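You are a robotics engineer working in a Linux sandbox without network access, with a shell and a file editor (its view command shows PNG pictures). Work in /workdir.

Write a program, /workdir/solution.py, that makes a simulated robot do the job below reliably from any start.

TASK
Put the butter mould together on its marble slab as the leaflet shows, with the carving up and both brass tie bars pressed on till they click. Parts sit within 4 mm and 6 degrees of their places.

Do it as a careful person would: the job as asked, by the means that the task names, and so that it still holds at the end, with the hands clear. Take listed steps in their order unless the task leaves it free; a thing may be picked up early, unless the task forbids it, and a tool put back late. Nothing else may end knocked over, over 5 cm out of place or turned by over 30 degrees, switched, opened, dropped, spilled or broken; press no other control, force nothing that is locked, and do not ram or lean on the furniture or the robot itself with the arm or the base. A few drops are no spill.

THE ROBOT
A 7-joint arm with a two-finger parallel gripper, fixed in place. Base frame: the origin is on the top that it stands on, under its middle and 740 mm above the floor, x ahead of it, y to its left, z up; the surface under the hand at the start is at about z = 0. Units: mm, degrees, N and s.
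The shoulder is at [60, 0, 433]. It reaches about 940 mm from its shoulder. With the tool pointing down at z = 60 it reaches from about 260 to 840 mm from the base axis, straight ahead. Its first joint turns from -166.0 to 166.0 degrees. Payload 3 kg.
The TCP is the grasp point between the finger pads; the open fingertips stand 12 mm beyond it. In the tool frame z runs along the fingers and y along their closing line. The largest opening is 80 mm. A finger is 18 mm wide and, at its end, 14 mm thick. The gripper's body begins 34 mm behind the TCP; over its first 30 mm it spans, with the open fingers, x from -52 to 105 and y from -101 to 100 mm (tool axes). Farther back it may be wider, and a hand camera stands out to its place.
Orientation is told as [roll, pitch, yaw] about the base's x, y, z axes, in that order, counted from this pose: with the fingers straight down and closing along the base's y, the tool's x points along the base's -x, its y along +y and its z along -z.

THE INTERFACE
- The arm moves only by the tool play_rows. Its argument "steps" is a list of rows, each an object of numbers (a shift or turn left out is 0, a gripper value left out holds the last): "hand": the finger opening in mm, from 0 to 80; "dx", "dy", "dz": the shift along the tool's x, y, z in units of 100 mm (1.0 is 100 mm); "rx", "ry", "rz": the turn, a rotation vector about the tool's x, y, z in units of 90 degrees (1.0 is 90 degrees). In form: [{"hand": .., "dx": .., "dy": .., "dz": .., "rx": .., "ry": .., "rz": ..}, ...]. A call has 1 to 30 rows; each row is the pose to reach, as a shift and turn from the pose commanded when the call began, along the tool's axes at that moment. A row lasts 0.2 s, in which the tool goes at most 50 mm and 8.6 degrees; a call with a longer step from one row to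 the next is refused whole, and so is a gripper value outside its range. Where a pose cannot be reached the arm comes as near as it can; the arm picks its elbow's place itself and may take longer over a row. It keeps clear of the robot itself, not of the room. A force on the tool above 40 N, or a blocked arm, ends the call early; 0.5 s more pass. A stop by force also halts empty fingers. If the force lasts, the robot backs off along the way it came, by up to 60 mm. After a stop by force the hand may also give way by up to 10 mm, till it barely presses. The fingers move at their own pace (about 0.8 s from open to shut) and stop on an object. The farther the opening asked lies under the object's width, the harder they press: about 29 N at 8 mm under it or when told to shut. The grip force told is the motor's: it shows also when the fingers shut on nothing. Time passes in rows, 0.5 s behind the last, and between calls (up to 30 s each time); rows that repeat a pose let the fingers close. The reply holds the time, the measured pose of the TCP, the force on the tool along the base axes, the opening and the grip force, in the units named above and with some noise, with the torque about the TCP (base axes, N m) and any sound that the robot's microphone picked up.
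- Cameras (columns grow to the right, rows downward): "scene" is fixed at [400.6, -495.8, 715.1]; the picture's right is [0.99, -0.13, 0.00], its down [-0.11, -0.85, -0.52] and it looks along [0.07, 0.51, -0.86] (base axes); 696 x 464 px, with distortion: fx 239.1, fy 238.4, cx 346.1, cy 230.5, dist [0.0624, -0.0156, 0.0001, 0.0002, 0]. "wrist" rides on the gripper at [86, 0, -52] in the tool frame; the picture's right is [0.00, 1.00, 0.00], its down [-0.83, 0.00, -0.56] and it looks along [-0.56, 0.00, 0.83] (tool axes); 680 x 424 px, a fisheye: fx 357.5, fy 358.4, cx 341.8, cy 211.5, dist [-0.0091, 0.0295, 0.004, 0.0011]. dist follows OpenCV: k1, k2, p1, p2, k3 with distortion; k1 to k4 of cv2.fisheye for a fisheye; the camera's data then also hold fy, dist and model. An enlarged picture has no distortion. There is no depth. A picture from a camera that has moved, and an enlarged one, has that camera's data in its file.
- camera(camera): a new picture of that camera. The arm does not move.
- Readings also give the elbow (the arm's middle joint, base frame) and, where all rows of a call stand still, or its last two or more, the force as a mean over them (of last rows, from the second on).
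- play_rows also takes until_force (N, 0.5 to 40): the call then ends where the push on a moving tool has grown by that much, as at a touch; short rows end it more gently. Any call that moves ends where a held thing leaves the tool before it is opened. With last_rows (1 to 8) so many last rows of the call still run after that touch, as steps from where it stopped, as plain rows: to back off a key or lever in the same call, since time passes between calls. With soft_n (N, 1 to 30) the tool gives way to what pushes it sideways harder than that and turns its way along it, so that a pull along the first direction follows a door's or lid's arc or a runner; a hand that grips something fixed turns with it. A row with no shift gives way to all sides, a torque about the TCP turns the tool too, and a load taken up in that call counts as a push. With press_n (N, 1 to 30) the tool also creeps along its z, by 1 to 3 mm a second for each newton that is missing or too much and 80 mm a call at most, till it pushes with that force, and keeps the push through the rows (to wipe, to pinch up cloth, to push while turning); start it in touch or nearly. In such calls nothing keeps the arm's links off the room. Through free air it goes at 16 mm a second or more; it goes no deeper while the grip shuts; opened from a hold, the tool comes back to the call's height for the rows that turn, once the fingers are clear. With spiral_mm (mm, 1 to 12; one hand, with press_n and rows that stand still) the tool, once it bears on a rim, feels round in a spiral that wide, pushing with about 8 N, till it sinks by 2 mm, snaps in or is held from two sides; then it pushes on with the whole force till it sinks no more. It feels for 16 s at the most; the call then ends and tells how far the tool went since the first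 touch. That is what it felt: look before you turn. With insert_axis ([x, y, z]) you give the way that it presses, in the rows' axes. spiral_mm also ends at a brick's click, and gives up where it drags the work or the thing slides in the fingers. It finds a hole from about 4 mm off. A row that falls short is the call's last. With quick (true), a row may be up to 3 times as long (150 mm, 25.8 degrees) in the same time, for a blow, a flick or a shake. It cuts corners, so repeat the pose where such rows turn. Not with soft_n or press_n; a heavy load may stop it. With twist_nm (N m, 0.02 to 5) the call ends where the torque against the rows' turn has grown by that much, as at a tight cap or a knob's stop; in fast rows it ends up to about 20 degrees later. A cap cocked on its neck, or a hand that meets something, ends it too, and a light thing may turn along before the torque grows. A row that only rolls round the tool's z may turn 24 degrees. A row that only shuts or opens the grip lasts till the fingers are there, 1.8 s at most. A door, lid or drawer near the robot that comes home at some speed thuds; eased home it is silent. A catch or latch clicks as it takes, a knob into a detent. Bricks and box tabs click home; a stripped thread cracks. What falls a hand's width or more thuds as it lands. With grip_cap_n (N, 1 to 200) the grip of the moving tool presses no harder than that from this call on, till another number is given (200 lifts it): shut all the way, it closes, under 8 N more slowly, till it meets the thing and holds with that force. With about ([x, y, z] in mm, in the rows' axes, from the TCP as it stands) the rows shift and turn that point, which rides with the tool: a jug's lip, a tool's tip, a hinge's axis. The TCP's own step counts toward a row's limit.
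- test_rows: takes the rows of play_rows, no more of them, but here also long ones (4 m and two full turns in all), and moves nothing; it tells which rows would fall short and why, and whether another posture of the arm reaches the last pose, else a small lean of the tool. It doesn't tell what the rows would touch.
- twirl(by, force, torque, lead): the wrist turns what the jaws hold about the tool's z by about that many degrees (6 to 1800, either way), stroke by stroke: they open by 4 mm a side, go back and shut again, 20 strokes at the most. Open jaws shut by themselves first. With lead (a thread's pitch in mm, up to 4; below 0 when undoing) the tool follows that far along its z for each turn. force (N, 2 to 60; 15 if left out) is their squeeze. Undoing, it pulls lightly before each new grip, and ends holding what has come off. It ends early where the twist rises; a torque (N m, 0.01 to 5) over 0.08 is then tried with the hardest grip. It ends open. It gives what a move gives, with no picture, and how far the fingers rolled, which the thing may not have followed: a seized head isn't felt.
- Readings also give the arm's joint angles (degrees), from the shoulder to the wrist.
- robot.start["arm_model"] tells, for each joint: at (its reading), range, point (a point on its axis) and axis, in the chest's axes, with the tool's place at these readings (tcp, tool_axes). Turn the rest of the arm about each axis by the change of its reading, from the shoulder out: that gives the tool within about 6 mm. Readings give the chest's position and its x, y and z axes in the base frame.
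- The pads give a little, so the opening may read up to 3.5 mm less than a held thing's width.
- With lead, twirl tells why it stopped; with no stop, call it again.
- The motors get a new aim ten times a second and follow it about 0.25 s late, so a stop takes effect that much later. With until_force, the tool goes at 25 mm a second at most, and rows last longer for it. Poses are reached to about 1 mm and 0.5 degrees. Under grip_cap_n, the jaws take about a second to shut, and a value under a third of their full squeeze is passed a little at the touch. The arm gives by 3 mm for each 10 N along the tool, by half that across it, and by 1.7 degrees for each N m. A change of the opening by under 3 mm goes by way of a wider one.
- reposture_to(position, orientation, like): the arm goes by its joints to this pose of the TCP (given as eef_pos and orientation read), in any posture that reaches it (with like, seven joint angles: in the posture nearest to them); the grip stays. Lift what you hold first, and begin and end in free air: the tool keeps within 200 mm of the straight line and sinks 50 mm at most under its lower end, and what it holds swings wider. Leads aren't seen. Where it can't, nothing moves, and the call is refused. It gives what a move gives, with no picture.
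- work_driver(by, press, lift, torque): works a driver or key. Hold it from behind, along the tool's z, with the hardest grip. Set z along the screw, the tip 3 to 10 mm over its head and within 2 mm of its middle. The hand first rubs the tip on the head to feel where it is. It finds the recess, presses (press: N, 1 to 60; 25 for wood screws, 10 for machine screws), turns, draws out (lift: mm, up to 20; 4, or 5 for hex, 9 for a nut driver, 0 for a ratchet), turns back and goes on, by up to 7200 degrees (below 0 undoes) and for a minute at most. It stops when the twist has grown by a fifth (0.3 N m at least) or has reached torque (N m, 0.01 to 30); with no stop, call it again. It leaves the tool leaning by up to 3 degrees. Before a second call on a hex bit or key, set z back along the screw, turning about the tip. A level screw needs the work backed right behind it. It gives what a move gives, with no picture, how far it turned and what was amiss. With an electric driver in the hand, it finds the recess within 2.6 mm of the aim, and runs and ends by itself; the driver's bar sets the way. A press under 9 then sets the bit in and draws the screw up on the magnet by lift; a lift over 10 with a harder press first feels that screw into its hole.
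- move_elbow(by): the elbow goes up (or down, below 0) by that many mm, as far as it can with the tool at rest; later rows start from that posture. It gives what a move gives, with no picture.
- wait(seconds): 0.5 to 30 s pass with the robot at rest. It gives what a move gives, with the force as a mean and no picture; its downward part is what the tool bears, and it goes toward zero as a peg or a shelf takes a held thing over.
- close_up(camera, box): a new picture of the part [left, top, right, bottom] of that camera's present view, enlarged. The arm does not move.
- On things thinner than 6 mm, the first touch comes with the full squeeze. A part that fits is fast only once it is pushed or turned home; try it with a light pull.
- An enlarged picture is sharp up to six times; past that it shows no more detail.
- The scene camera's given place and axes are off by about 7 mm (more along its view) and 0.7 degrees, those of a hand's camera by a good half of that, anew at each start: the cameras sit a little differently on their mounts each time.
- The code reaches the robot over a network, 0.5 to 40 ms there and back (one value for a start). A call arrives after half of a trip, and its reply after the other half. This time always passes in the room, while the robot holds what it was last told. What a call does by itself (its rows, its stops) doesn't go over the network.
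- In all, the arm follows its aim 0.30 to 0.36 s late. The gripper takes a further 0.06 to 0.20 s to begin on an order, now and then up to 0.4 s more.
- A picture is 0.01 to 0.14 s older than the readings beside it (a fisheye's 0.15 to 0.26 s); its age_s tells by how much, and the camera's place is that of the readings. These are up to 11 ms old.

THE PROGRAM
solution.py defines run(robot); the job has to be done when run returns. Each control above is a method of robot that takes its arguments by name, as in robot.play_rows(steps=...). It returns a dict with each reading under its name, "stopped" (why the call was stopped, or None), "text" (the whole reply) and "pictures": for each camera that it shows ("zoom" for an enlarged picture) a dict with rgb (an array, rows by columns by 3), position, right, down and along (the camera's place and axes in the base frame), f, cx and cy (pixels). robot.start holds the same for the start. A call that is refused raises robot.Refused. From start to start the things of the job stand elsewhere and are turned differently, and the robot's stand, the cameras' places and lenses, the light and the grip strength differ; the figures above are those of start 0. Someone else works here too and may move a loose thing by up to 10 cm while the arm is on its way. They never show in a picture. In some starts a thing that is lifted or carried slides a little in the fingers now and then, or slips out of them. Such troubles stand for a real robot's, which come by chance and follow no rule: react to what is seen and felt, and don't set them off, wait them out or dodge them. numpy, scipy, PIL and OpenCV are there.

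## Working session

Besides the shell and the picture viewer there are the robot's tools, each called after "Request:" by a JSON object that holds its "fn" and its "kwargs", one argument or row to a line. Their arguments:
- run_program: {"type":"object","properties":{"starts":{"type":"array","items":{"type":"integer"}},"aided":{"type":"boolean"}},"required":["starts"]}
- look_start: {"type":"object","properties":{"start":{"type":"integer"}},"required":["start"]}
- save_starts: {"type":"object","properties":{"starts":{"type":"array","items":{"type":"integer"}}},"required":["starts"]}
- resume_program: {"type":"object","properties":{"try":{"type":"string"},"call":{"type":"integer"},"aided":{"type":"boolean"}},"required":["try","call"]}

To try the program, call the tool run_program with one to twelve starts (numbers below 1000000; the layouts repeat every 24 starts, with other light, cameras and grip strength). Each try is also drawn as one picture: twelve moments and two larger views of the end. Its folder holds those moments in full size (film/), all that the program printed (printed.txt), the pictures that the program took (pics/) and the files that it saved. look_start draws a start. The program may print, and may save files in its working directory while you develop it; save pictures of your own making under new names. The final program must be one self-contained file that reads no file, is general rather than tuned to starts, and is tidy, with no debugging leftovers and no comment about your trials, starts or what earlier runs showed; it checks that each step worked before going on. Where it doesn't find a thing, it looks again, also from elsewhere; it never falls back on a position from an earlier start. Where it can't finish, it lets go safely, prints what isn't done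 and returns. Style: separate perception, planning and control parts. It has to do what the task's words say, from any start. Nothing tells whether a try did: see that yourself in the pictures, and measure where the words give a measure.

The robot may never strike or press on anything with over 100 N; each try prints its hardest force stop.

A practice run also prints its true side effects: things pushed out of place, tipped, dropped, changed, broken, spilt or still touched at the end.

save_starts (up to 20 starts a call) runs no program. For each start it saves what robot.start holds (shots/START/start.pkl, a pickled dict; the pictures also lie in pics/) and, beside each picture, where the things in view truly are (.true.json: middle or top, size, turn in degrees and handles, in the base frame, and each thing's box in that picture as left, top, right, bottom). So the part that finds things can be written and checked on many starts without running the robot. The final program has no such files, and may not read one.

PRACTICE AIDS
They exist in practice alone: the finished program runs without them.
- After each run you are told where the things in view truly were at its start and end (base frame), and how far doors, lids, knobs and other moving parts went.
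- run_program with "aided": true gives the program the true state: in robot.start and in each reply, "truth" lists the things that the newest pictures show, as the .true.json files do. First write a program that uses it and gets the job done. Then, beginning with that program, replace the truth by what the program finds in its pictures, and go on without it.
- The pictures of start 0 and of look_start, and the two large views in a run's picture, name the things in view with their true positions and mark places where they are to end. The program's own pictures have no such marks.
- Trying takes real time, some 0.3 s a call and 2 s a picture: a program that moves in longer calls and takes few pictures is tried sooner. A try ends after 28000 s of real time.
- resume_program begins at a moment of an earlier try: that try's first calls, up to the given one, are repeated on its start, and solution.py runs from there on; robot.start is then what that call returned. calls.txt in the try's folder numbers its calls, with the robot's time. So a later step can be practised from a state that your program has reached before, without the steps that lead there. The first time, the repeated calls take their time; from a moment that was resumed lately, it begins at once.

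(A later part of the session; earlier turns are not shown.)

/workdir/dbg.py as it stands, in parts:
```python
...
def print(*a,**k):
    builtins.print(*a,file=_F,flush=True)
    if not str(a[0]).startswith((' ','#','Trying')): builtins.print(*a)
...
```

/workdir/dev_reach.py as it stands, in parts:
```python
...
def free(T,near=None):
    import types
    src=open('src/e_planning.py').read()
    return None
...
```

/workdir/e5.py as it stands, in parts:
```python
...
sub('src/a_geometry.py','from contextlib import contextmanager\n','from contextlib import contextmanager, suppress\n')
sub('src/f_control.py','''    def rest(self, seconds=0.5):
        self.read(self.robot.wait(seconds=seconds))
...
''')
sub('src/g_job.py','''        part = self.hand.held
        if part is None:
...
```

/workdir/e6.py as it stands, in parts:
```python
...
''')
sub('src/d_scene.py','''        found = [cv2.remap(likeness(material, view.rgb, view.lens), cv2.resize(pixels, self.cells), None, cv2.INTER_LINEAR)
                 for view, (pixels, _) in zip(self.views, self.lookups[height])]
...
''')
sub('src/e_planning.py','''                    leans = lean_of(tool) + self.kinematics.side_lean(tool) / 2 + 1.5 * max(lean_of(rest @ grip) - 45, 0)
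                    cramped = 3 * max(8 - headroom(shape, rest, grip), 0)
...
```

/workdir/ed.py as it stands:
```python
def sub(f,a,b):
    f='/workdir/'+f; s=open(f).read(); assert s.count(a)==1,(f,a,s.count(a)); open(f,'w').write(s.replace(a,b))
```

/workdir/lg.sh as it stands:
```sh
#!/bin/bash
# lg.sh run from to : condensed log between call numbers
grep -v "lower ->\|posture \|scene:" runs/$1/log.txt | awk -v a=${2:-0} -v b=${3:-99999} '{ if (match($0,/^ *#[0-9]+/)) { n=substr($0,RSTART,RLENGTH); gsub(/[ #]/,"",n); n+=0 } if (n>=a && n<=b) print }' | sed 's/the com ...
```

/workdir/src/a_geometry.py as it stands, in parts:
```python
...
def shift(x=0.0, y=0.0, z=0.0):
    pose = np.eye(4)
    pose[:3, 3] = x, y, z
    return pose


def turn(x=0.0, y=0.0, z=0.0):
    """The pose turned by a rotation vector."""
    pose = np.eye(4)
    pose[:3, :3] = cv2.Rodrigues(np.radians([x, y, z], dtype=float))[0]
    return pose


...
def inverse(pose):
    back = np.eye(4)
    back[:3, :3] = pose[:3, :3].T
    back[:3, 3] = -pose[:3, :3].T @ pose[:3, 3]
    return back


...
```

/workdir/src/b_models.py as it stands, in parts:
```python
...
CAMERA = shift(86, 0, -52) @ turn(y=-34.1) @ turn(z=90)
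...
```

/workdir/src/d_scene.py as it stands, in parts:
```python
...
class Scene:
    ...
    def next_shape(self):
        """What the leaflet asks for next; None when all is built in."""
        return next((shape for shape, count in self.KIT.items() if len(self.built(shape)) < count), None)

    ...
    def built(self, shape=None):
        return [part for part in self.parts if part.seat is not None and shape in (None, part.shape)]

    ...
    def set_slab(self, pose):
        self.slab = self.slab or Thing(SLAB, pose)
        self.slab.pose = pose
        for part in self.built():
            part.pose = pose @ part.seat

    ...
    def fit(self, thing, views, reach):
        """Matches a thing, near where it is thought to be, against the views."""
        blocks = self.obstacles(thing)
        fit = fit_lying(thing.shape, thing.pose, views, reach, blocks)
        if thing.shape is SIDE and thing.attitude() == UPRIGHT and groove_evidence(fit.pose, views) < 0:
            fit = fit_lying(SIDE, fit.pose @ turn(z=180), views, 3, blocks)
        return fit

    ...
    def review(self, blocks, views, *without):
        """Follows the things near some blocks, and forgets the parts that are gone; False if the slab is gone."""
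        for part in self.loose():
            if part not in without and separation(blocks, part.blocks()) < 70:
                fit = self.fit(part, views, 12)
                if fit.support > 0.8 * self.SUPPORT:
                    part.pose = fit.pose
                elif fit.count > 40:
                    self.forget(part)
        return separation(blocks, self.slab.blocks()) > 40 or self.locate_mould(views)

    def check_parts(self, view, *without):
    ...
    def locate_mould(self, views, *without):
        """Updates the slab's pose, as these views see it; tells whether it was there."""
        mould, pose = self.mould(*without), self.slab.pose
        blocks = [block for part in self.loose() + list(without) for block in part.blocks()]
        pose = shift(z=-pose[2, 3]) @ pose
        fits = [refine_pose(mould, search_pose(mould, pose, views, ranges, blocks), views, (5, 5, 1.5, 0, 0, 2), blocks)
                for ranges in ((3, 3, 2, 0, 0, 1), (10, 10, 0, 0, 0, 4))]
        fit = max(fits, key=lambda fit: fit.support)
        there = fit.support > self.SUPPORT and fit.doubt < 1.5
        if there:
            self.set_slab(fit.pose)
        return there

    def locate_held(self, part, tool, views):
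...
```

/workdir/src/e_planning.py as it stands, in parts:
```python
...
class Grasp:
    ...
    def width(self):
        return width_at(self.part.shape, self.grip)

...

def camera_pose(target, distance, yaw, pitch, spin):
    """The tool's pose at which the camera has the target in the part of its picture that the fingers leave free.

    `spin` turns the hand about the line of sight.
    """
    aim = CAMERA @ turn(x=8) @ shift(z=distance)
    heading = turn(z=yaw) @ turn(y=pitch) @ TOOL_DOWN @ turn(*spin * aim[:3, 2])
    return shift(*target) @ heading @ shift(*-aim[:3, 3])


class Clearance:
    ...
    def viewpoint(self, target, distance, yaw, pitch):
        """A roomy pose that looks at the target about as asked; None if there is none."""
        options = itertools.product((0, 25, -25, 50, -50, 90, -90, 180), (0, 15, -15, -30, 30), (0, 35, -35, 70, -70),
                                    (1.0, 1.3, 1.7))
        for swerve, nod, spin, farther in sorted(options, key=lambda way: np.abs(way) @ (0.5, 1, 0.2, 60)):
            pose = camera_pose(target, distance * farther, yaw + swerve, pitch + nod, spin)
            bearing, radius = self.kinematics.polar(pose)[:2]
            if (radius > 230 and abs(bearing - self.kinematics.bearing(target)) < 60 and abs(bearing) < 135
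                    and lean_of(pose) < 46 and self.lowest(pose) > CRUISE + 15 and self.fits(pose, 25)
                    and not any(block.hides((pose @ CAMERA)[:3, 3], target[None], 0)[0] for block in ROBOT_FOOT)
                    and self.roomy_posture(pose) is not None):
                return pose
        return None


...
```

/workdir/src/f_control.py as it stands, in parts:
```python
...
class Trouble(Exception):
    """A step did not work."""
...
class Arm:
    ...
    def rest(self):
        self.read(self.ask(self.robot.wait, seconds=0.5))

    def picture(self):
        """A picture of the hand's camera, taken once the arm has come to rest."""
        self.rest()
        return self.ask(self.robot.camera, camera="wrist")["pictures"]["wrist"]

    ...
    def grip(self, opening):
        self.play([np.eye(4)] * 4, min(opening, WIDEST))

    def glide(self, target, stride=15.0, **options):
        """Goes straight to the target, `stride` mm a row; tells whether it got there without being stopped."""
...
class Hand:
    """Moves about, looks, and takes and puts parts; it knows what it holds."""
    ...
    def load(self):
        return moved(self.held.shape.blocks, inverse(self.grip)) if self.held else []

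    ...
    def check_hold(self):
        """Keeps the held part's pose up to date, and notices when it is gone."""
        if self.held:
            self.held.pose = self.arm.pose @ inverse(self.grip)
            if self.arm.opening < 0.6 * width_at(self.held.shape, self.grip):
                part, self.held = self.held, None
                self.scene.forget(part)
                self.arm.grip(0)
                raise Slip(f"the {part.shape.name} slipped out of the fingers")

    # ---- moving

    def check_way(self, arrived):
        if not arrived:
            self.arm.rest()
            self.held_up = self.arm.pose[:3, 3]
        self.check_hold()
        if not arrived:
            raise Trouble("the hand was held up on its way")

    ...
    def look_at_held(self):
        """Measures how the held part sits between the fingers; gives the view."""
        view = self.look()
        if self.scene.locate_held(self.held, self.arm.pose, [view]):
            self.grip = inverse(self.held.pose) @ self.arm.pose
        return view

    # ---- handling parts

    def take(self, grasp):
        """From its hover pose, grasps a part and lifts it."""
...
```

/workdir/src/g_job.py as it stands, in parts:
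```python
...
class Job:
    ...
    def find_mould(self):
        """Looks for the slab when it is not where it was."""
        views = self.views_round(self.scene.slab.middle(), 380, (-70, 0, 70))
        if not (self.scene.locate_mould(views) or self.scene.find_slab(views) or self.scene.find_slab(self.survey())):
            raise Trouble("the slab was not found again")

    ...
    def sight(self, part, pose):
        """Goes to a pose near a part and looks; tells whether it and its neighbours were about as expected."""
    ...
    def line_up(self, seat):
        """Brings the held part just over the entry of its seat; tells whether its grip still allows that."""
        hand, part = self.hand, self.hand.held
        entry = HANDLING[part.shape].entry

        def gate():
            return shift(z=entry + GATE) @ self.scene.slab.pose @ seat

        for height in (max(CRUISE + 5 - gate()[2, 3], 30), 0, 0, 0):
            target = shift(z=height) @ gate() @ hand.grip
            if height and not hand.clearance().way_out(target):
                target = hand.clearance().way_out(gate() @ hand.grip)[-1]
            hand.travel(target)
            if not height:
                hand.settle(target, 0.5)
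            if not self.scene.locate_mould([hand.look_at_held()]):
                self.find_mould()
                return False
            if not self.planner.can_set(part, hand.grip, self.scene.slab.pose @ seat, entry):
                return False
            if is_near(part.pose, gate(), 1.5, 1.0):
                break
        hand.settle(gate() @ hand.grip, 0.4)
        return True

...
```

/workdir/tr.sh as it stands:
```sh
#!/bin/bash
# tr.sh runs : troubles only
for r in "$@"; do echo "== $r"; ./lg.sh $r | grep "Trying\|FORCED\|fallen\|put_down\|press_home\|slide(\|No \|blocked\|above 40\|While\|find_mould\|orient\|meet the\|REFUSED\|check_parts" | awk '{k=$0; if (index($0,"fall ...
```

```bash
cd /workdir; rm -rf src_v5; cp -r src src_v5; grep -n "above 40\|blocked" runs/029_*/log.txt | cut -c1-330; W=150 N=45 ./tr.sh 029_start49
```

```text
== 029_start49
#81 t161 put_down(P([ 320.1 -203.1 0. ] -30))
#88 t176 slide(Slide(carved plate at [215.2 36.5] by [90. -0.7]))
 orient ['0.152', '0.000'] up [ 0. 0. 100.]
 fallen carved plate -> [302.6 37.3 8. ] att 2 up [ 0. 0. -100.] true ([303.0, 39.0, 8.0], 0, [0.0, 16.0])
 FORCED DROP carved plate at [350.9 62.6 117. ] room 72 tilt [-4.3 -6.9 0. ]
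Trying again: the carved plate slipped out of the fingers
 fallen carved plate -> [350.8 64.8 8. ] att 2 up [ -0. -0. -100.] true ([351.0, 66.0, 8.0], 0, [0.0, 16.0])
 orient ['0.340', '0.000'] up [ -0. 0. 100.]
#202 t455 find_mould()
Trying again: the slab was not found again
Trying again: the slab was not found again
#312 t624 put_down(P([131.1 505.1 0. ] 90))
 orient ['0.306', '0.000'] up [ -0. -0. 100.]
 FORCED DROP side board at [458.5 634.4 97.1] room 60 tilt [-6.1 1.8 0. ]
Trying again: the side board slipped out of the fingers
 fallen side board -> [426.1 664.5 9. ] att 2 up [ -0. -100. 0.] true ([426.0, 665.0, 9.0], 90, [0.0, 18.0])
#414 t829 put_down(P([150.8 460.6 85. ] 180))
#440 t882 put_down(P([124.8 460.6 52. ] -90))
 FORCED DROP end board at [274.9 405.3 144.1] room 45 tilt [-14.4 4.6 0. ]
Trying again: the end board slipped out of the fingers
 fallen end board -> [260.5 388.4 23. ] att 2 up [-30. 86. 41.] true ([261.0, 389.0, 24.0], 66, [-1.0, 49.0])
#592 t1169 put_down(P([112.3 345.4 5.4] 0))
#622 t1222 put_down(P([106. 326.9 0. ] 180))
 FORCED DROP tie bar at [380. -61.7 116. ] room 84 tilt [ 6.9 -0.9 -0. ]
Trying again: the tie bar slipped out of the fingers
 fallen tie bar -> [ 309.7 -141. 8.2] att 2 up [-0. 99. 12.] true ([311.0, -139.0, 8.0], 90, [0.0, 16.0])
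 orient ['-0.051', '-0.056', '0.000', '0.000'] up [ -0. -0. 100.]
Trying again: the tie bar did not go in
Trying again: the tie bar did not go in
#885 t1674 put_down(P([ 71.6 329.9 0. ] 0))
 #904 play_rows pos [-39.0, 303.7, 232.1] op 25.9: (row 20: the arm would meet the robot's body; short by 1.0 mm and 4.0 degrees)
 #905 REFUSED reposture_to it found no way there; nothing moved
 #906 play_rows pos [-39.0, 303.7, 232.2] op 25.9: (row 1: the arm would meet the robot's body; short by 13.0 mm and 0.0 degrees)
Trying again: the arm finds no way
 fallen tie bar -> [ 78.9 329.5 8. ] att 2 up [ 0. 0. -100.] true ([79.0, 330.0, 8.0], 90, [0.0, 16.0])
 orient ['0.158', '0.000', '-0.055', '-0.053'] up [ -0. -100. -0.]
#956 t1805 put_down(P([ 67.6 336.8 8. ] -150))
#986 t1860 put_down(P([119.2 367.4 48. ] 150))
#1015 t1917 put_down(P([112.3 371.4 0. ] -120))
```

```bash
cd /workdir && W=210 ./lg.sh 029_start49 185 330 | head -40; grep -n "stop\b\|stopped\|force" runs/029_start49/log.txt runs/029_start54/log.txt | cut -c1-260 | head -20; cat runs/029_start49/printed.txt | head; grep -n "stop" runs/029_start49/calls.txt | head
```

```text
#196 t446 line_up(P([ 0. 0. 24.] 0))
 carved plate -> True [-0.6 -0.4 0.5 -0. 0.3 0.3] sup 0.80 n347 d0.4
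 mould -> False [0. 0. 0.] z-2.2 nofit 0.99/5.0 0.99/5.0
#202 t455 find_mould()
 mould -> False [0. 0. 0.] z-2.2 nofit 0.00/inf 0.00/inf
#212 t469 survey()
Trying again: the slab was not found again
#251 t526 line_up(P([ 0. 0. 24.] 180))
 carved plate -> True [ 1.9 0.7 0.5 0.2 -0.2 -0.1] sup 0.79 n353 d0.3
 mould -> False [0. 0. 0.] z-2.2 nofit 0.99/5.0 0.98/5.0
#256 t536 find_mould()
 mould -> False [0. 0. 0.] z-2.2 nofit 0.00/inf 0.00/inf
#269 t558 survey()
Trying again: the slab was not found again
#308 t616 put_aside()
 carved plate -> True [-1.6 0.1 -0.5 -0. -0.1 0. ] sup 0.80 n345 d0.4
#312 t624 put_down(P([131.1 505.1 0. ] 90))
#318 t638 take(G(carved plate at [131.1 505.1] grip [ 0. 0. 15.] [0. 0. 0.] roll 0))
 carved plate -> True [ 0. -0.5 -0. -0. 0. 0.2] sup 0.92 n267 d0.1
 orient ['0.306', '0.000'] up [ -0. -0. 100.]
#328 t656 line_up(P([ 0. 0. 24.] 0))
 carved plate -> True [ 0.3 -0.5 0.5 0. 0.3 0. ] sup 0.80 n248 d0.4
 mould -> True [-0.1 -1.3 0.1] z0.1 sup 0.83 n150 d0.3
 carved plate -> True [ 0. 0.1 0.1 0.2 -0. -0.2] sup 0.81 n246 d0.4
 mould -> True [ 0.2 0.4 -0. ] z0.0 sup 0.83 n194 d0.2
runs/029_start49/log.txt:199:   #804 play_rows pos [325.1, 275.3, 90.7] op 15.9: heard: snap | stopped in row 7: F, as far along as the tool got
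runs/029_start49/log.txt:213:   #846 play_rows pos [202.6, 189.9, 101.0] op 16.3: the tool went since the first touch: [0.2, 0.7, -0.5] | stopped in row 3: the force on the tool passed its limit at 40 N (the readings are from after the stop); the commanded pos
runs/029_start49/log.txt:216:   #848 play_rows pos [201.9, 189.6, 99.6] op 16.3: stopped in row 3: the force on the tool passed its limit at 40 N (the readings are from after the stop); the commanded pose is now the measured one
runs/029_start49/log.txt:227:   #873 play_rows pos [200.9, 187.0, 95.2] op 15.6: the tool went since the first touch: [-1.9, -1.2, -3.8] | stopped in row 3: the force on the tool passed its limit at 40 N (the readings are from after the stop); the commanded po
runs/029_start49/log.txt:231:   #877 play_rows pos [200.7, 187.4, 93.5] op 15.7: stopped in row 4: the force on the tool passed its limit at 40 N (the readings are from after the stop); the commanded pose is now the measured one
runs/029_start49/log.txt:296:   #1056 play_rows pos [175.0, 227.5, 91.5] op 15.9: heard: snap | stopped in row 6: F, as far along as the tool got
runs/029_start54/log.txt:54:   #229 play_rows pos [802.7, -225.1, 16.9] op 52.0: stopped in row 1: the force on the tool passed its limit at 40 N (the readings are from after the stop); the commanded pose is now the measured one
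runs/029_start54/log.txt:55:   #230 play_rows pos [802.7, -225.1, 17.3] op 51.9: stopped in row 2: the held thing left the tool; the commanded pose is now the measured one
runs/029_start54/log.txt:90:   #367 play_rows pos [324.8, -79.6, 61.7] op 18.1: the tool went since the first touch: [-0.1, 1.2, -0.5] | stopped in row 3: it sank and bears again, or is held from two sides; the commanded pose is now the measured one
runs/029_start54/log.txt:127:   #487 play_rows pos [393.9, -104.6, 92.0] op 16.1: heard: snap | stopped in row 6: F, as far along as the tool got
runs/029_start54/log.txt:158:   #598 play_rows pos [319.4, 27.7, 91.2] op 15.9: heard: snap | stopped in row 6: F, as far along as the tool got
The butter mould is put together.
END calls 1111 t 2086.7 cpu 363
```

```bash
cd /workdir && W=210 ./lg.sh 029_start54 195 300 | head -24; for r in runs/029_*; do grep -A2 "line_up(P(\[ *0\. *0\. *24" $r/log.txt | grep "mould ->" | head -2 | cut -c1-100; done; grep -h "take(G(carved" runs/029_start49/log.txt | cut -c1-150
```

```text
#198 t346 search(side board, [ 799.1 -266.9 20. ])
 fallen side board -> [ 802.6 -224.5 9. ] att 2 up [ 0. 100. 0.] true ([802.0, -224.0, 9.0], 90, [0.0, 18.0])
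 fallen side board -> [ 802.6 -224.5 9. ] att 2 up [ 0. 100. 0.] true ([802.0, -224.0, 9.0], 90, [0.0, 18.0])
#218 t394 take(G(side board at [ 793.9 -249. ] grip [ 0. 8. 26.] [-86. 31.3 -31.3] roll 0))
 side board -> True [ 0. 0. -0.3 0. 0.1 -0. ] sup 0.91 n314 d0.1
 #229 play_rows pos [802.7, -225.1, 16.9] op 52.0: stopped in row 1: the force on the tool passed its limit at 40 N (the readings are from after the stop); 
 #230 play_rows pos [802.7, -225.1, 17.3] op 51.9: stopped in row 2: the held thing left the tool; 
Trying again: the hand was held up on its way
#231 t429 look_round()
#244 t464 put_aside()
 side board -> False [0. 0. 0. 0. 0. 0.] nofit 0.07/1.9 0.10/1.3
#249 t474 put_down(P([ 541.7 -145.9 85. ] -120))
#257 t492 search(side board, [ 554.7 -123.4 20. ])
 fallen side board -> [ 803.8 -227.3 9. ] att 2 up [ -0. 100. 0.] true ([803.0, -225.0, 9.0], 90, [0.0, 18.0])
 fallen side board -> [ 802.8 -225.8 9. ] att 2 up [ -0. 100. 0.] true ([803.0, -225.0, 9.0], 90, [0.0, 18.0])
#278 t537 take(G(side board at [ 794.4 -250.4] grip [-0. 7.7 26. ] [ 25.1 113.4 113.4] roll 0))
 side board -> True [ 0.4 0. -0.3 0. -0.1 0. ] sup 0.89 n349 d0.1
#291 t572 put_aside()
 side board -> True [-0.2 1. -0.2 -0.2 0.1 0.1] sup 0.78 n245 d0.4
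#297 t583 put_down(P([ 483.8 -181.5 85. ] -120))
     mould -> True [0.4 0.1 0.1] z0.5 sup 0.71 n110 d0.4
     mould -> False [0. 0. 0.] z-2.2 nofit 0.99/5.0 0.99/5.0
     mould -> False [0. 0. 0.] z-2.2 nofit 0.99/5.0 0.98/5.0
     mould -> True [-0.1 -0.7  0.1] z0.1 sup 0.91 n139 d0.3
     mould -> True [-0.1 -0.6 -0. ] z0.1 sup 0.81 n185 d0.2
     mould -> True [ 1.  -0.4  0. ] z0.2 sup 0.91 n175 d0.2
     mould -> True [ 0.1  0.1 -0. ] z-0.1 sup 0.86 n145 d0.3
     mould -> True [-0.2  0.  -0. ] z0.3 sup 0.88 n159 d0.3
     mould -> True [ 0.1 -0.2  0. ] z0.2 sup 0.89 n150 d0.3
     mould -> True [-0.5  0.  -0.1] z0.2 sup 0.90 n195 d0.2
     mould -> True [-0.  -0.1  0. ] z0.0 sup 0.85 n140 d0.3
     mould -> False [0. 0. 0.] z-0.0 nofit 0.99/5.0 0.99/5.0
     mould -> True [ 2.1 -1.4 -0.2] z0.0 sup 0.68 n26 d1.0
#129 t301 take(G(carved plate at [302.7  37.6] grip [ 0.   0.  16.6] [ 15.7  -0.  179.3] roll 0))
#183 t412 take(G(carved plate at [350.8  64.8] grip [30.  0. 15.] [0. 0. 0.] roll 0))
#318 t638 take(G(carved plate at [131.1 505.1] grip [ 0.  0. 15.] [0. 0. 0.] roll 0))
```

```bash
cd /workdir && W=150 N=45 ./tr.sh 029_start70 029_start62 029_start55 | grep -v orient; python3 - <<'E'
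import pickle
L=pickle.load(open('/workdir/runs/029_start70/looks.pkl','rb')); last=None
for l in L:
    for t in l['truth'] or []:
        if 'leaflet' in t['name'] and t['centre']!=last: last=t['centre']; print(l['n'],last,l['by'])
E
```

```text
== 029_start70
#81 t153 find_mould()
 FORCED DROP side board at [791.4 290.7 88.5] room 34 tilt [-4.9 14.7 0. ]
Trying again: the side board slipped out of the fingers
 fallen side board -> [808.9 352.9 26. ] att 0 up [ -0. 0. 100.] true ([809.0, 352.0, 26.0], 0, [0.0, 52.0])
 FORCED DROP end board at [588.6 193.8 108.5] room 35 tilt [-9.9 1.3 0. ]
Trying again: the end board slipped out of the fingers
 fallen end board -> [608.6 195.6 23. ] att 2 up [ 0. 100. 0.] true ([609.0, 195.0, 23.0], 90, [18.0, 28.0])
#361 t669 put_down(P([682.3 134.4 34. ] -60))
#392 t727 put_down(P([416.3 298.8 52. ] -150))
 FORCED DROP tie bar at [ 366.4 -147.5 124. ] room 34 tilt [ -7.5 -13.9 -0. ]
Trying again: the tie bar slipped out of the fingers
 fallen tie bar -> [434.7 -97.4 8. ] att 2 up [ 0. -100. 0.] true ([435.0, -98.0, 8.0], 90, [0.0, 16.0])
#554 t1043 put_down(P([ 269.8 -311. 0. ] 30))
#565 t1062 slide(Slide(tie bar at [434.5 -89.2] by [-150. -0.9]))
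 fallen tie bar -> [285.1 -98.1 8. ] att 2 up [ 0. -0. -100.] true ([286.0, -99.0, 8.0], 90, [0.0, 16.0])
#627 t1233 put_down(P([316.9 205.1 48. ] -60))
== 029_start62
#82 t151 put_down(P([377.4 91. 0. ] -150))
 FORCED DROP side board at [ 617.1 -183.8 145.7] room 49 tilt [-4.7 6.8 0. ]
Trying again: the side board slipped out of the fingers
 fallen side board -> [ 641.2 -176.6 61.7] att 0 up [-45. 36. 82.] true ([642.0, -177.0, 62.0], 35, [0.0, 125.0])
 fallen end board -> None true ([609.0, -215.0, 32.0], 10, [6.0, 59.0])
 fallen end board -> None true ([659.0, -211.0, 32.0], 10, [6.0, 59.0])
No end board was found so far.
Trying again: the hand was held up on its way
Trying again: the hand was held up on its way
 FORCED DROP end board at [491.3 -97.7 148.1] room 32 tilt [-0.9 -0.4 0. ]
Trying again: the end board slipped out of the fingers
 fallen end board -> [607.6 -18.2 34. ] att 1 up [100. -0. 0.] true ([608.0, -19.0, 34.0], 90, [0.0, 68.0])
#542 t1029 put_down(P([569.9 -17.8 0. ] 180))
 fallen end board -> [ 606.9 -214.4 31.2] att 0 up [ 0. 15. 99.] true ([608.0, -215.0, 32.0], 10, [6.0, 59.0])
Trying again: the fingers missed the butter press
 fallen butter press -> [ 211.1 -179. 5.9] att 0 up [ -0. 0. 100.] true ([212.0, -180.0, 37.0], 0, [0.0, 74.0])
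#766 t1473 put_down(P([ 14.3 -326.8 0. ] 180))
#775 t1490 slide(Slide(tie bar at [ 274.4 -283.7] by [-34.5 49.1]))
 fallen tie bar -> [ 241. -236.5 8. ] att 2 up [ 0. 100. -0.] true ([242.0, -237.0, 8.0], 0, [0.0, 16.0])
== 029_start55
 #82 REFUSED reposture_to it found no way there; nothing moved
 FORCED DROP carved plate at [411. 144.4 123.8] room 20 tilt [ 0. 0. -0.]
Trying again: the carved plate slipped out of the fingers
 fallen carved plate -> [410.5 145.5 32. ] att 0 up [ -0. 0. 100.] true ([411.0, 144.0, 32.0], 0, [24.0, 40.0])
#123 t235 press_home(carved plate)
 FORCED DROP side board at [505.5 199.8 149.2] room 27 tilt [-0. 0. 0.]
Trying again: the side board slipped out of the fingers
 fallen side board -> [518.7 200.4 70.7] att 0 up [26. 1. 97.] true ([518.0, 199.0, 71.0], 15, [24.0, 118.0])
 fallen end board -> None true ([550.0, 243.0, 32.0], 10, [6.0, 59.0])
 fallen end board -> None true ([581.0, 269.0, 32.0], 0, [6.0, 58.0])
No end board was found so far.
 fallen end board -> [582.1 270.7 32. ] att 0 up [ -0. -0. 100.] true ([582.0, 270.0, 32.0], 0, [6.0, 58.0])
 FORCED DROP end board at [575. 279.8 96.4] room 39 tilt [ 5.8 -6.3 -0. ]
Trying again: the end board slipped out of the fingers
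 fallen end board -> [555.1 263.9 23. ] att 2 up [ 0. 100. 0.] true ([555.0, 263.0, 23.0], 90, [18.0, 28.0])
#601 t1125 put_down(P([498.2 334. 34. ] -60))
Trying again: the end board is no longer at its place
 fallen end board -> [485.9 357.3 34. ] att 1 up [-100. -0. 0.] true ([485.0, 356.0, 34.0], 90, [0.0, 68.0])
#663 t1275 put_down(P([346.3 366.2 52. ] -120))
Trying again: the hand was held up on its way
#706 t1346 put_down(P([568.8 35.4 0. ] 90))
 fallen end board -> [570.9 59.2 34. ] att 1 up [-100. 0. 0.] true ([570.0, 59.0, 34.0], 90, [0.0, 68.0])
#754 t1454 put_down(P([450.7 327.6 0. ] 60))
 fallen end board -> [450.6 329.6 26. ] att 0 up [ 0. -0. 100.] true ([450.0, 328.0, 26.0], 180, [0.0, 52.0])
Trying again: the butter press slipped out of the fingers
 fallen butter press -> [378.9 -71.7 5.9] att 0 up [ 0. 0. 100.] true ([379.0, -72.0, 37.0], 0, [0.0, 74.0])
8 [624.0, -153.0, 133.0] ['explore', 'g', 'survey', 'look_from']
509 [628.0, -156.0, 133.0] ['look_round', 'views_round', 'look_at', 'look_from']
```

```bash
cd /workdir && python3 - <<'E'
import pickle,glob,numpy as np
for f in sorted(glob.glob('runs/0*/looks.pkl')):
    try: L=pickle.load(open(f,'rb'))
    except Exception: continue
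    for nm in ('marble slab','board stand'):
        last=None
        for l in L:
            for t in l.get('truth') or []:
                if t['name']==nm:
                    if last is not None and np.linalg.norm(np.subtract(t['centre'],last['centre']))>15:
                        print(f[5:16],nm,l['n'],last['centre'],t['centre'],last['yaw'],t['yaw'],'built',sum(s is not None for _,_,s,_ in l['things']),l['by'][-3:])
                    last=t
E
```

```text
020_start11 board stand 247 [756.0, 371.0, 9.0] [770.0, 385.0, 9.0] -133.0 -133.0 built 1 ['g', 'line_up', 'look_at_held']
020_start7/ board stand 496 [603.0, 288.0, 9.0] [581.0, 447.0, 9.0] -141.0 -157.0 built 2 ['views_round', 'look_at', 'look_from']
024_start35 board stand 233 [756.0, 371.0, 9.0] [770.0, 385.0, 9.0] -133.0 -134.0 built 2 ['g', 'line_up', 'look_at_held']
028_start51 marble slab 72 [407.0, 249.0, 43.0] [396.0, 224.0, 43.0] -2.0 -4.0 built 0 ['take', 'sight', 'look_from']
028_start70 marble slab 73 [461.0, 103.0, 43.0] [394.0, 130.0, 43.0] -134.0 -134.0 built 0 ['take', 'sight', 'look_from']
```

```bash
cd /workdir && cat > e7.py <<'E'
from ed import sub
sub('src/d_scene.py','''        """Updates the slab's pose, as these views see it; tells whether it was there."""
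''','''        """Updates the slab's pose; tells whether it was there, or None if the views show too little of it."""
''')
sub('src/d_scene.py','''        there = fit.support > self.SUPPORT and fit.doubt < 1.5
        if there:
            self.set_slab(fit.pose)
        return there
''','''        if fit.support > self.SUPPORT and fit.doubt < 1.5:
            self.set_slab(fit.pose)
            return True
        return None if fit.support > self.SUPPORT or fit.count < 25 else False
''')
sub('src/d_scene.py','''or self.locate_mould(views)
''','''or self.locate_mould(views) is not False
''')
sub('src/g_job.py','''            if not self.scene.locate_mould([hand.look_at_held()]):
                self.find_mould()
                return False
''','''            there = self.scene.locate_mould([hand.look_at_held()])
            if there is False or (there is None and not height):
                self.find_mould()
                raise Trouble("the slab was not seen at its place")
''')
sub('src/e_planning.py','''def camera_pose(target, distance, yaw, pitch, spin):
    """The tool's pose at which the camera has the target in the part of its picture that the fingers leave free.

    `spin` turns the hand about the line of sight.
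    """
    aim = CAMERA @ turn(x=8) @ shift(z=distance)
''','''def camera_pose(target, distance, yaw, pitch, spin, aside):
    """The tool's pose at which the camera has the target in the part of its picture that the fingers leave free.

    `spin` turns the hand about the line of sight; `aside` puts the target that far to one side of the picture.
    """
    aim = CAMERA @ turn(x=8) @ turn(y=aside) @ shift(z=distance)
''')
sub('src/e_planning.py','''        """A roomy pose that looks at the target about as asked; None if there is none."""
        options = itertools.product((0, 25, -25, 50, -50, 90, -90, 180), (0, 15, -15, -30, 30), (0, 35, -35, 70, -70),
                                    (1.0, 1.3, 1.7))
        for swerve, nod, spin, farther in sorted(options, key=lambda way: np.abs(way) @ (0.5, 1, 0.2, 60)):
            pose = camera_pose(target, distance * farther, yaw + swerve, pitch + nod, spin)
''','''        """A roomy pose that looks at the target about as asked, and past the load; None if there is none."""
        options = itertools.product((0, 25, -25, 50, -50, 90, -90, 180), (0, 15, -15, -30, 30), (0, 35, -35, 70, -70),
                                    (1.0, 1.3, 1.7), (38, -38) if self.load else (0,))
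        for swerve, nod, spin, farther, aside in sorted(options, key=lambda way: np.abs(way) @ (0.5, 1, 0.2, 60, 0)):
            pose = camera_pose(target, distance * farther, yaw + swerve, pitch + nod, spin, aside)
''')
sub('src/f_control.py','''        if not arrived:
            self.arm.rest()
            self.held_up = self.arm.pose[:3, 3]
        self.check_hold()
        if not arrived:
            raise''','''        if not arrived:
            self.arm.rest()
        self.check_hold()
        if not arrived:
            self.held_up = self.arm.pose[:3, 3]
            raise''')
sub('src/f_control.py','''            self.grip = inverse(self.held.pose) @ self.arm.pose
        return view
''','''            self.grip = inverse(self.held.pose) @ self.arm.pose
        else:
            self.arm.grip(0)
            self.check_hold()
        return view
''')
sub('src/f_control.py','''        self.arm.grip(0)
        if abs(self.arm.opening - grasp.width()) > 4:
''','''        self.arm.grip(0)
        if self.arm.stopped:
            self.arm.glide(shift(z=2) @ self.arm.pose, 2)
            self.arm.grip(0)
        if self.arm.stopped or abs(self.arm.opening - grasp.width()) > 4:
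''')
E
python3 e7.py; cat > mover.py <<'E'


# ---- DEV ONLY: the believed slab pose is shifted, as if the slab had been moved
import zlib
_MV={'rng':None,'done':set()}
_take_m=Hand.take
def _take3(self,grasp):
    _take_m(self,grasp)
    if _MV['rng'] is None: _MV['rng']=np.random.default_rng(zlib.crc32(self.scene.slab.pose.tobytes())+1)
    r=_MV['rng']; n=len(self.scene.built())
    if n in _MV['done'] or grasp.part.shape is not self.scene.next_shape(): return
    _MV['done'].add(n)
    if n==0 or r.random()<0.3:
        a=r.uniform(0,2*np.pi); d=r.uniform(15,100); yaw=r.normal(0,8)
        print('     FORCED MOVE of slab by %.0f, %.0f deg at built %d'%(d,yaw,n))
        self.scene.set_slab(shift(d*np.cos(a),d*np.sin(a))@self.scene.slab.pose@turn(z=yaw))
Hand.take=_take3
E
./build.sh dbg.py mover.py
```

```text
2793 solution.py
```

Request:
{"fn": "run_program", "kwargs": {
  "starts": [49,70,59,60,61,64,66,67],
  "aided": true
}}

```text
start 49: the program ran to its end; ended at 1415 s after 752 calls; force stops 2, the hardest at 40 N; side effects: none; picture: runs/030_start49/film.png
truly, at the start (base frame, mm): marble slab middle [250.0, 252.0, 43.0], turned -145.0 degrees; carved plate middle [216.0, 39.0, 8.0], turned -68.0 degrees; grooved side board middle [223.0, 685.0, 26.0], turned 0.0 degrees; dark end board middle [266.0, 463.0, 32.0], turned -87.0 degrees; grooved side board middle [465.0, 646.0, 26.0], turned 64.0 degrees; dark end board middle [268.0, 419.0, 32.0], turned -87.0 degrees; butter press middle [321.0, 38.0, 37.0], turned -100.0 degrees; brass tie bar middle [491.0, -26.0, 8.0], turned -62.0 degrees; brass tie bar middle [368.0, -87.0, 8.0], turned -145.0 degrees; board stand middle [265.0, 491.0, 9.0], turned -87.0 degrees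; butter mould leaflet middle [537.0, 278.0, 133.0], turned -99.0 degrees
truly, at the end (base frame, mm): marble slab middle [250.0, 252.0, 43.0], turned -145.0 degrees; carved plate middle [250.0, 252.0, 32.0], turned 36.0 degrees; grooved side board middle [227.0, 283.0, 50.0], turned -145.0 degrees; dark end board middle [299.0, 286.0, 50.0], turned -145.0 degrees; grooved side board middle [272.0, 219.0, 50.0], turned 35.0 degrees; dark end board middle [199.0, 217.0, 50.0], turned -145.0 degrees; butter press middle [251.0, 251.0, 77.0], turned -145.0 degrees; brass tie bar middle [188.0, 208.0, 84.0], turned 36.0 degrees; brass tie bar middle [311.0, 295.0, 84.0], turned 36.0 degrees; butter mould leaflet middle [537.0, 278.0, 133.0], turned -99.0 degrees; board stand middle [265.0, 491.0, 9.0], turned -87.0 degrees
The butter mould is put together.
END calls 752 t 1414.6 cpu 306

start 70: the program ran to its end; ended at 1274 s after 713 calls; force stops 1, the hardest at 40 N; side effects: none; picture: runs/030_start70/film.png
truly, at the start (base frame, mm): marble slab middle [461.0, 103.0, 43.0], turned -134.0 degrees; carved plate middle [265.0, -26.0, 8.0], turned -134.0 degrees; grooved side board middle [814.0, 360.0, 26.0], turned 73.0 degrees; dark end board middle [628.0, 214.0, 32.0], turned -136.0 degrees; grooved side board middle [663.0, 247.0, 32.0], turned 134.0 degrees; dark end board middle [597.0, 183.0, 32.0], turned -136.0 degrees; butter press middle [328.0, -118.0, 37.0], turned -130.0 degrees; brass tie bar middle [199.0, -181.0, 8.0], turned 167.0 degrees; brass tie bar middle [177.0, -264.0, 8.0], turned -142.0 degrees; butter mould leaflet middle [624.0, -153.0, 133.0], turned -149.0 degrees
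truly, at the end (base frame, mm): marble slab middle [461.0, 103.0, 43.0], turned -134.0 degrees; carved plate middle [461.0, 103.0, 32.0], turned -134.0 degrees; grooved side board middle [433.0, 131.0, 50.0], turned -134.0 degrees; dark end board middle [420.0, 60.0, 50.0], turned -134.0 degrees; grooved side board middle [490.0, 76.0, 50.0], turned 46.0 degrees; dark end board middle [504.0, 146.0, 50.0], turned -134.0 degrees; butter press middle [461.0, 103.0, 77.0], turned -134.0 degrees; brass tie bar middle [513.0, 158.0, 84.0], turned 46.0 degrees; brass tie bar middle [410.0, 49.0, 84.0], turned 46.0 degrees; butter mould leaflet middle [624.0, -153.0, 133.0], turned -149.0 degrees; board stand middle [649.0, 234.0, 9.0], turned -136.0 degrees
The butter mould is put together.
END calls 713 t 1274.3 cpu 208

start 59: the program ran to its end; ended at 929 s after 508 calls; force stops 0; side effects: none; picture: runs/030_start59/film.png
truly, at the start (base frame, mm): marble slab middle [490.0, 190.0, 43.0], turned -126.0 degrees; carved plate middle [200.0, 9.0, 8.0], turned 135.0 degrees; grooved side board middle [806.0, 423.0, 32.0], turned 137.0 degrees; dark end board middle [737.0, 351.0, 32.0], turned -133.0 degrees; grooved side board middle [519.0, 492.0, 26.0], turned 59.0 degrees; dark end board middle [707.0, 319.0, 32.0], turned -133.0 degrees; butter press middle [358.0, 16.0, 37.0], turned -144.0 degrees; brass tie bar middle [338.0, -141.0, 8.0], turned 6.0 degrees; brass tie bar middle [284.0, 125.0, 8.0], turned -65.0 degrees
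truly, at the end (base frame, mm): marble slab middle [490.0, 190.0, 43.0], turned -126.0 degrees; carved plate middle [490.0, 190.0, 32.0], turned -126.0 degrees; grooved side board middle [459.0, 213.0, 50.0], turned -126.0 degrees; dark end board middle [525.0, 238.0, 50.0], turned -125.0 degrees; grooved side board middle [522.0, 167.0, 50.0], turned 54.0 degrees; dark end board middle [455.0, 141.0, 50.0], turned 54.0 degrees; butter press middle [490.0, 189.0, 77.0], turned -126.0 degrees; brass tie bar middle [534.0, 251.0, 84.0], turned 54.0 degrees; brass tie bar middle [446.0, 129.0, 84.0], turned 54.0 degrees; butter mould leaflet middle [725.0, 27.0, 133.0], turned -149.0 degrees; board stand middle [771.0, 384.0, 9.0], turned -134.0 degrees
The butter mould is put together.
END calls 508 t 929.3 cpu 113

start 60: the program ran to its end; ended at 853 s after 489 calls; force stops 0; side effects: none; picture: runs/030_start60/film.png
truly, at the start (base frame, mm): marble slab middle [349.0, 98.0, 43.0], turned 152.0 degrees; carved plate middle [247.0, -73.0, 8.0], turned -116.0 degrees; grooved side board middle [815.0, 296.0, 26.0], turned 126.0 degrees; dark end board middle [596.0, 188.0, 32.0], turned -127.0 degrees; grooved side board middle [625.0, 226.0, 32.0], turned 143.0 degrees; dark end board middle [570.0, 152.0, 32.0], turned -127.0 degrees; butter press middle [335.0, -149.0, 37.0], turned -134.0 degrees; brass tie bar middle [308.0, -265.0, 8.0], turned 47.0 degrees; brass tie bar middle [179.0, -201.0, 8.0], turned -131.0 degrees; butter mould leaflet middle [687.0, -105.0, 133.0], turned -124.0 degrees
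truly, at the end (base frame, mm): marble slab middle [348.0, 98.0, 43.0], turned 152.0 degrees; carved plate middle [348.0, 97.0, 32.0], turned 152.0 degrees; grooved side board middle [366.0, 133.0, 50.0], turned 152.0 degrees; dark end board middle [294.0, 126.0, 50.0], turned 153.0 degrees; grooved side board middle [329.0, 63.0, 50.0], turned -28.0 degrees; dark end board middle [401.0, 69.0, 50.0], turned 152.0 degrees; butter press middle [349.0, 96.0, 77.0], turned -28.0 degrees; brass tie bar middle [282.0, 134.0, 84.0], turned 152.0 degrees; brass tie bar middle [414.0, 62.0, 84.0], turned 152.0 degrees; board stand middle [613.0, 210.0, 9.0], turned -127.0 degrees; butter mould leaflet middle [687.0, -105.0, 133.0], turned -124.0 degrees
The butter mould is put together.
END calls 489 t 853.1 cpu 97

start 61: the program ran to its end; ended at 1304 s after 687 calls; force stops 0; side effects: none; picture: runs/030_start61/film.png
truly, at the start (base frame, mm): marble slab middle [493.0, 222.0, 43.0], turned 131.0 degrees; carved plate middle [358.0, 100.0, 8.0], turned -115.0 degrees; grooved side board middle [736.0, 402.0, 32.0], turned 131.0 degrees; dark end board middle [660.0, 337.0, 32.0], turned -139.0 degrees; grooved side board middle [696.0, 368.0, 32.0], turned 131.0 degrees; dark end board middle [627.0, 308.0, 32.0], turned -139.0 degrees; butter press middle [420.0, -38.0, 37.0], turned 47.0 degrees; brass tie bar middle [251.0, -137.0, 8.0], turned -34.0 degrees; brass tie bar middle [352.0, -144.0, 8.0], turned -22.0 degrees; butter mould leaflet middle [668.0, -30.0, 133.0], turned -128.0 degrees
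truly, at the end (base frame, mm): marble slab middle [493.0, 222.0, 43.0], turned 131.0 degrees; carved plate middle [493.0, 222.0, 32.0], turned -49.0 degrees; grooved side board middle [522.0, 248.0, 50.0], turned 131.0 degrees; dark end board middle [532.0, 176.0, 50.0], turned 131.0 degrees; grooved side board middle [463.0, 196.0, 50.0], turned -49.0 degrees; dark end board middle [454.0, 267.0, 50.0], turned 132.0 degrees; butter press middle [494.0, 220.0, 77.0], turned 131.0 degrees; brass tie bar middle [542.0, 165.0, 84.0], turned -49.0 degrees; brass tie bar middle [444.0, 279.0, 84.0], turned -49.0 degrees; butter mould leaflet middle [668.0, -30.0, 133.0], turned -128.0 degrees; board stand middle [682.0, 356.0, 9.0], turned -140.0 degrees
The butter mould is put together.
END calls 687 t 1304.0 cpu 230

start 64: the program ran to its end; ended at 1228 s after 396 calls; force stops 0; side effects: none; picture: runs/030_start64/film.png
truly, at the start (base frame, mm): marble slab middle [412.0, 293.0, 43.0], turned -41.0 degrees; carved plate middle [385.0, 27.0, 8.0], turned -162.0 degrees; grooved side board middle [715.0, 417.0, 32.0], turned 131.0 degrees; dark end board middle [640.0, 351.0, 32.0], turned -139.0 degrees; grooved side board middle [676.0, 382.0, 32.0], turned 131.0 degrees; dark end board middle [607.0, 322.0, 32.0], turned -139.0 degrees; butter press middle [332.0, -149.0, 37.0], turned -30.0 degrees; brass tie bar middle [195.0, -51.0, 8.0], turned 112.0 degrees; brass tie bar middle [273.0, 85.0, 8.0], turned 142.0 degrees; butter mould leaflet middle [704.0, 29.0, 133.0], turned -142.0 degrees; board stand middle [661.0, 369.0, 9.0], turned -139.0 degrees
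truly, at the end (base frame, mm): marble slab middle [412.0, 293.0, 43.0], turned -41.0 degrees; carved plate middle [615.0, 165.0, 8.0], turned -177.0 degrees; grooved side board middle [715.0, 417.0, 32.0], turned 131.0 degrees; dark end board middle [640.0, 351.0, 32.0], turned -139.0 degrees; grooved side board middle [676.0, 382.0, 32.0], turned 131.0 degrees; dark end board middle [607.0, 322.0, 32.0], turned -139.0 degrees; butter press middle [332.0, -149.0, 37.0], turned -30.0 degrees; brass tie bar middle [195.0, -51.0, 8.0], turned 112.0 degrees; brass tie bar middle [273.0, 85.0, 8.0], turned 142.0 degrees; board stand middle [661.0, 369.0, 9.0], turned -139.0 degrees; butter mould leaflet middle [705.0, 29.0, 133.0], turned -142.0 degrees
Not done: 1 carved plate not in place; 2 side board not in place; 2 end board not in place; 2 tie bar not in place; 1 butter press not in place; the last check
END calls 396 t 1227.7 cpu 919

start 66: the program ran to its end; ended at 1060 s after 609 calls; force stops 0; side effects: none; picture: runs/030_start66/film.png
truly, at the start (base frame, mm): marble slab middle [522.0, -238.0, 43.0], turned 91.0 degrees; carved plate middle [197.0, -220.0, 8.0], turned 176.0 degrees; grooved side board middle [833.0, -321.0, 32.0], turned 98.0 degrees; dark end board middle [734.0, -336.0, 32.0], turned -172.0 degrees; grooved side board middle [781.0, -329.0, 32.0], turned 98.0 degrees; dark end board middle [690.0, -342.0, 32.0], turned -172.0 degrees; butter press middle [267.0, -363.0, 37.0], turned -82.0 degrees; brass tie bar middle [180.0, -368.0, 8.0], turned 175.0 degrees; brass tie bar middle [9.0, -276.0, 8.0], turned 100.0 degrees; butter mould leaflet middle [519.0, -547.0, 133.0], turned -180.0 degrees
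truly, at the end (base frame, mm): marble slab middle [522.0, -238.0, 43.0], turned 91.0 degrees; grooved side board middle [561.0, -237.0, 50.0], turned 91.0 degrees; dark end board middle [522.0, -298.0, 50.0], turned 92.0 degrees; grooved side board middle [482.0, -239.0, 50.0], turned -89.0 degrees; dark end board middle [521.0, -178.0, 50.0], turned 91.0 degrees; butter press middle [521.0, -237.0, 77.0], turned -90.0 degrees; brass tie bar middle [523.0, -313.0, 84.0], turned -89.0 degrees; brass tie bar middle [521.0, -163.0, 84.0], turned 90.0 degrees; butter mould leaflet middle [519.0, -547.0, 133.0], turned -180.0 degrees; board stand middle [760.0, -332.0, 9.0], turned -172.0 degrees
The butter mould is put together.
END calls 609 t 1059.9 cpu 122

start 67: the program ran to its end; ended at 1107 s after 534 calls; force stops 2, the hardest at 40 N; side effects: none; picture: runs/030_start67/film.png
truly, at the start (base frame, mm): marble slab middle [419.0, 53.0, 43.0], turned -128.0 degrees; carved plate middle [205.0, -8.0, 8.0], turned -124.0 degrees; grooved side board middle [287.0, 186.0, 26.0], turned -121.0 degrees; dark end board middle [563.0, 308.0, 32.0], turned -159.0 degrees; grooved side board middle [608.0, 326.0, 32.0], turned 111.0 degrees; dark end board middle [522.0, 292.0, 32.0], turned -159.0 degrees; butter press middle [318.0, -144.0, 37.0], turned -109.0 degrees; brass tie bar middle [154.0, -364.0, 8.0], turned 70.0 degrees; brass tie bar middle [48.0, -205.0, 8.0], turned -51.0 degrees; butter mould leaflet middle [593.0, -193.0, 133.0], turned -131.0 degrees
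truly, at the end (base frame, mm): marble slab middle [419.0, 53.0, 43.0], turned -128.0 degrees; carved plate middle [419.0, 53.0, 32.0], turned -128.0 degrees; grooved side board middle [388.0, 77.0, 50.0], turned -128.0 degrees; dark end board middle [457.0, 100.0, 50.0], turned -128.0 degrees; grooved side board middle [450.0, 29.0, 50.0], turned 52.0 degrees; dark end board middle [381.0, 7.0, 50.0], turned 52.0 degrees; butter press middle [420.0, 53.0, 77.0], turned 52.0 degrees; brass tie bar middle [372.0, -6.0, 84.0], turned 52.0 degrees; brass tie bar middle [465.0, 112.0, 84.0], turned -128.0 degrees; butter mould leaflet middle [593.0, -193.0, 133.0], turned -131.0 degrees; board stand middle [589.0, 318.0, 9.0], turned -159.0 degrees
The butter mould is put together.
END calls 534 t 1107.3 cpu 338
```

```bash
cd /workdir && ls && N=60 ./tr.sh 030_start64 | cut -c1-220; wc -l runs/030_start64/log.txt; cat runs/030_start64/printed.txt | tail -20
```

```text
build.sh
cal.pkl
colstat.py
dbg.py
dev.py
dev_col.py
dev_det.py
dev_dims.py
dev_dims2.py
dev_fall.py
dev_fit0.py
dev_fit1.py
dev_held.py
dev_holes.py
dev_init.py
dev_looks.py
dev_maps.py
dev_maps2.py
dev_marks.py
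dev_plan.py
dev_press.py
dev_press2.py
dev_probe.py
dev_reach.py
dev_reg.py
dev_right.py
dev_route.py
dev_seat.py
dev_touch.py
dev_truth.py
dev_why.py
drop.py
e1.py
e2.py
e3.py
e4.py
e5.py
e6.py
e7.py
ed.py
exp1.py
explore_survey.py
kin0.py
lg.sh
lib0.py
mont.py
mover.py
phys1.py
pics
probe1.py
probe2.py
runs
shots
showsurvey.py
solution.py
src
src_v1
src_v2
src_v3
src_v4
src_v5
start0
summ.py
t1.py
t10.py
t11.py
t12.py
t13.py
t14.py
t15.py
t16.py
t17.py
t2.py
t3.py
t4.py
t5.py
t6.py
t7.py
t8.py
t9.py
tr.sh
v
== 030_start64
 orient ['0.380', '0.000'] up [ 0. 0. 100.]
 FORCED MOVE of slab by 74, 1 deg at built 0
#81 t137 find_mould()
Trying again: the carved plate slipped out of the fingers
 fallen carved plate -> [614.6 163.6 8. ] att 2 up [ -0. 0. -100.] true ([615.0, 165.0, 8.0], 0, [0.0, 16.0])
Trying again: the carved plate cannot be reached
 orient ['0.290', '0.000'] up [ -0. 0. 100.]
Trying again: the carved plate cannot be reached
Trying again: the carved plate cannot be reached
 orient ['0.000', '0.322'] up [ -0. 0. 100.]
 orient ['0.000', '0.316'] up [ 0. -0. 100.]
 orient ['0.289', '0.000'] up [ -0. 0. 100.]
 orient ['0.309', '0.000'] up [ 0. -0. 100.]
 orient ['0.000', '0.318'] up [ 0. -0. 100.]
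 orient ['0.291', '0.000'] up [ -0. 0. 100.]
104 runs/030_start64/log.txt
Not done: 1 carved plate not in place; 2 side board not in place; 2 end board not in place; 2 tie bar not in place; 1 butter press not in place; the last check
END calls 396 t 1227.7 cpu 919
```

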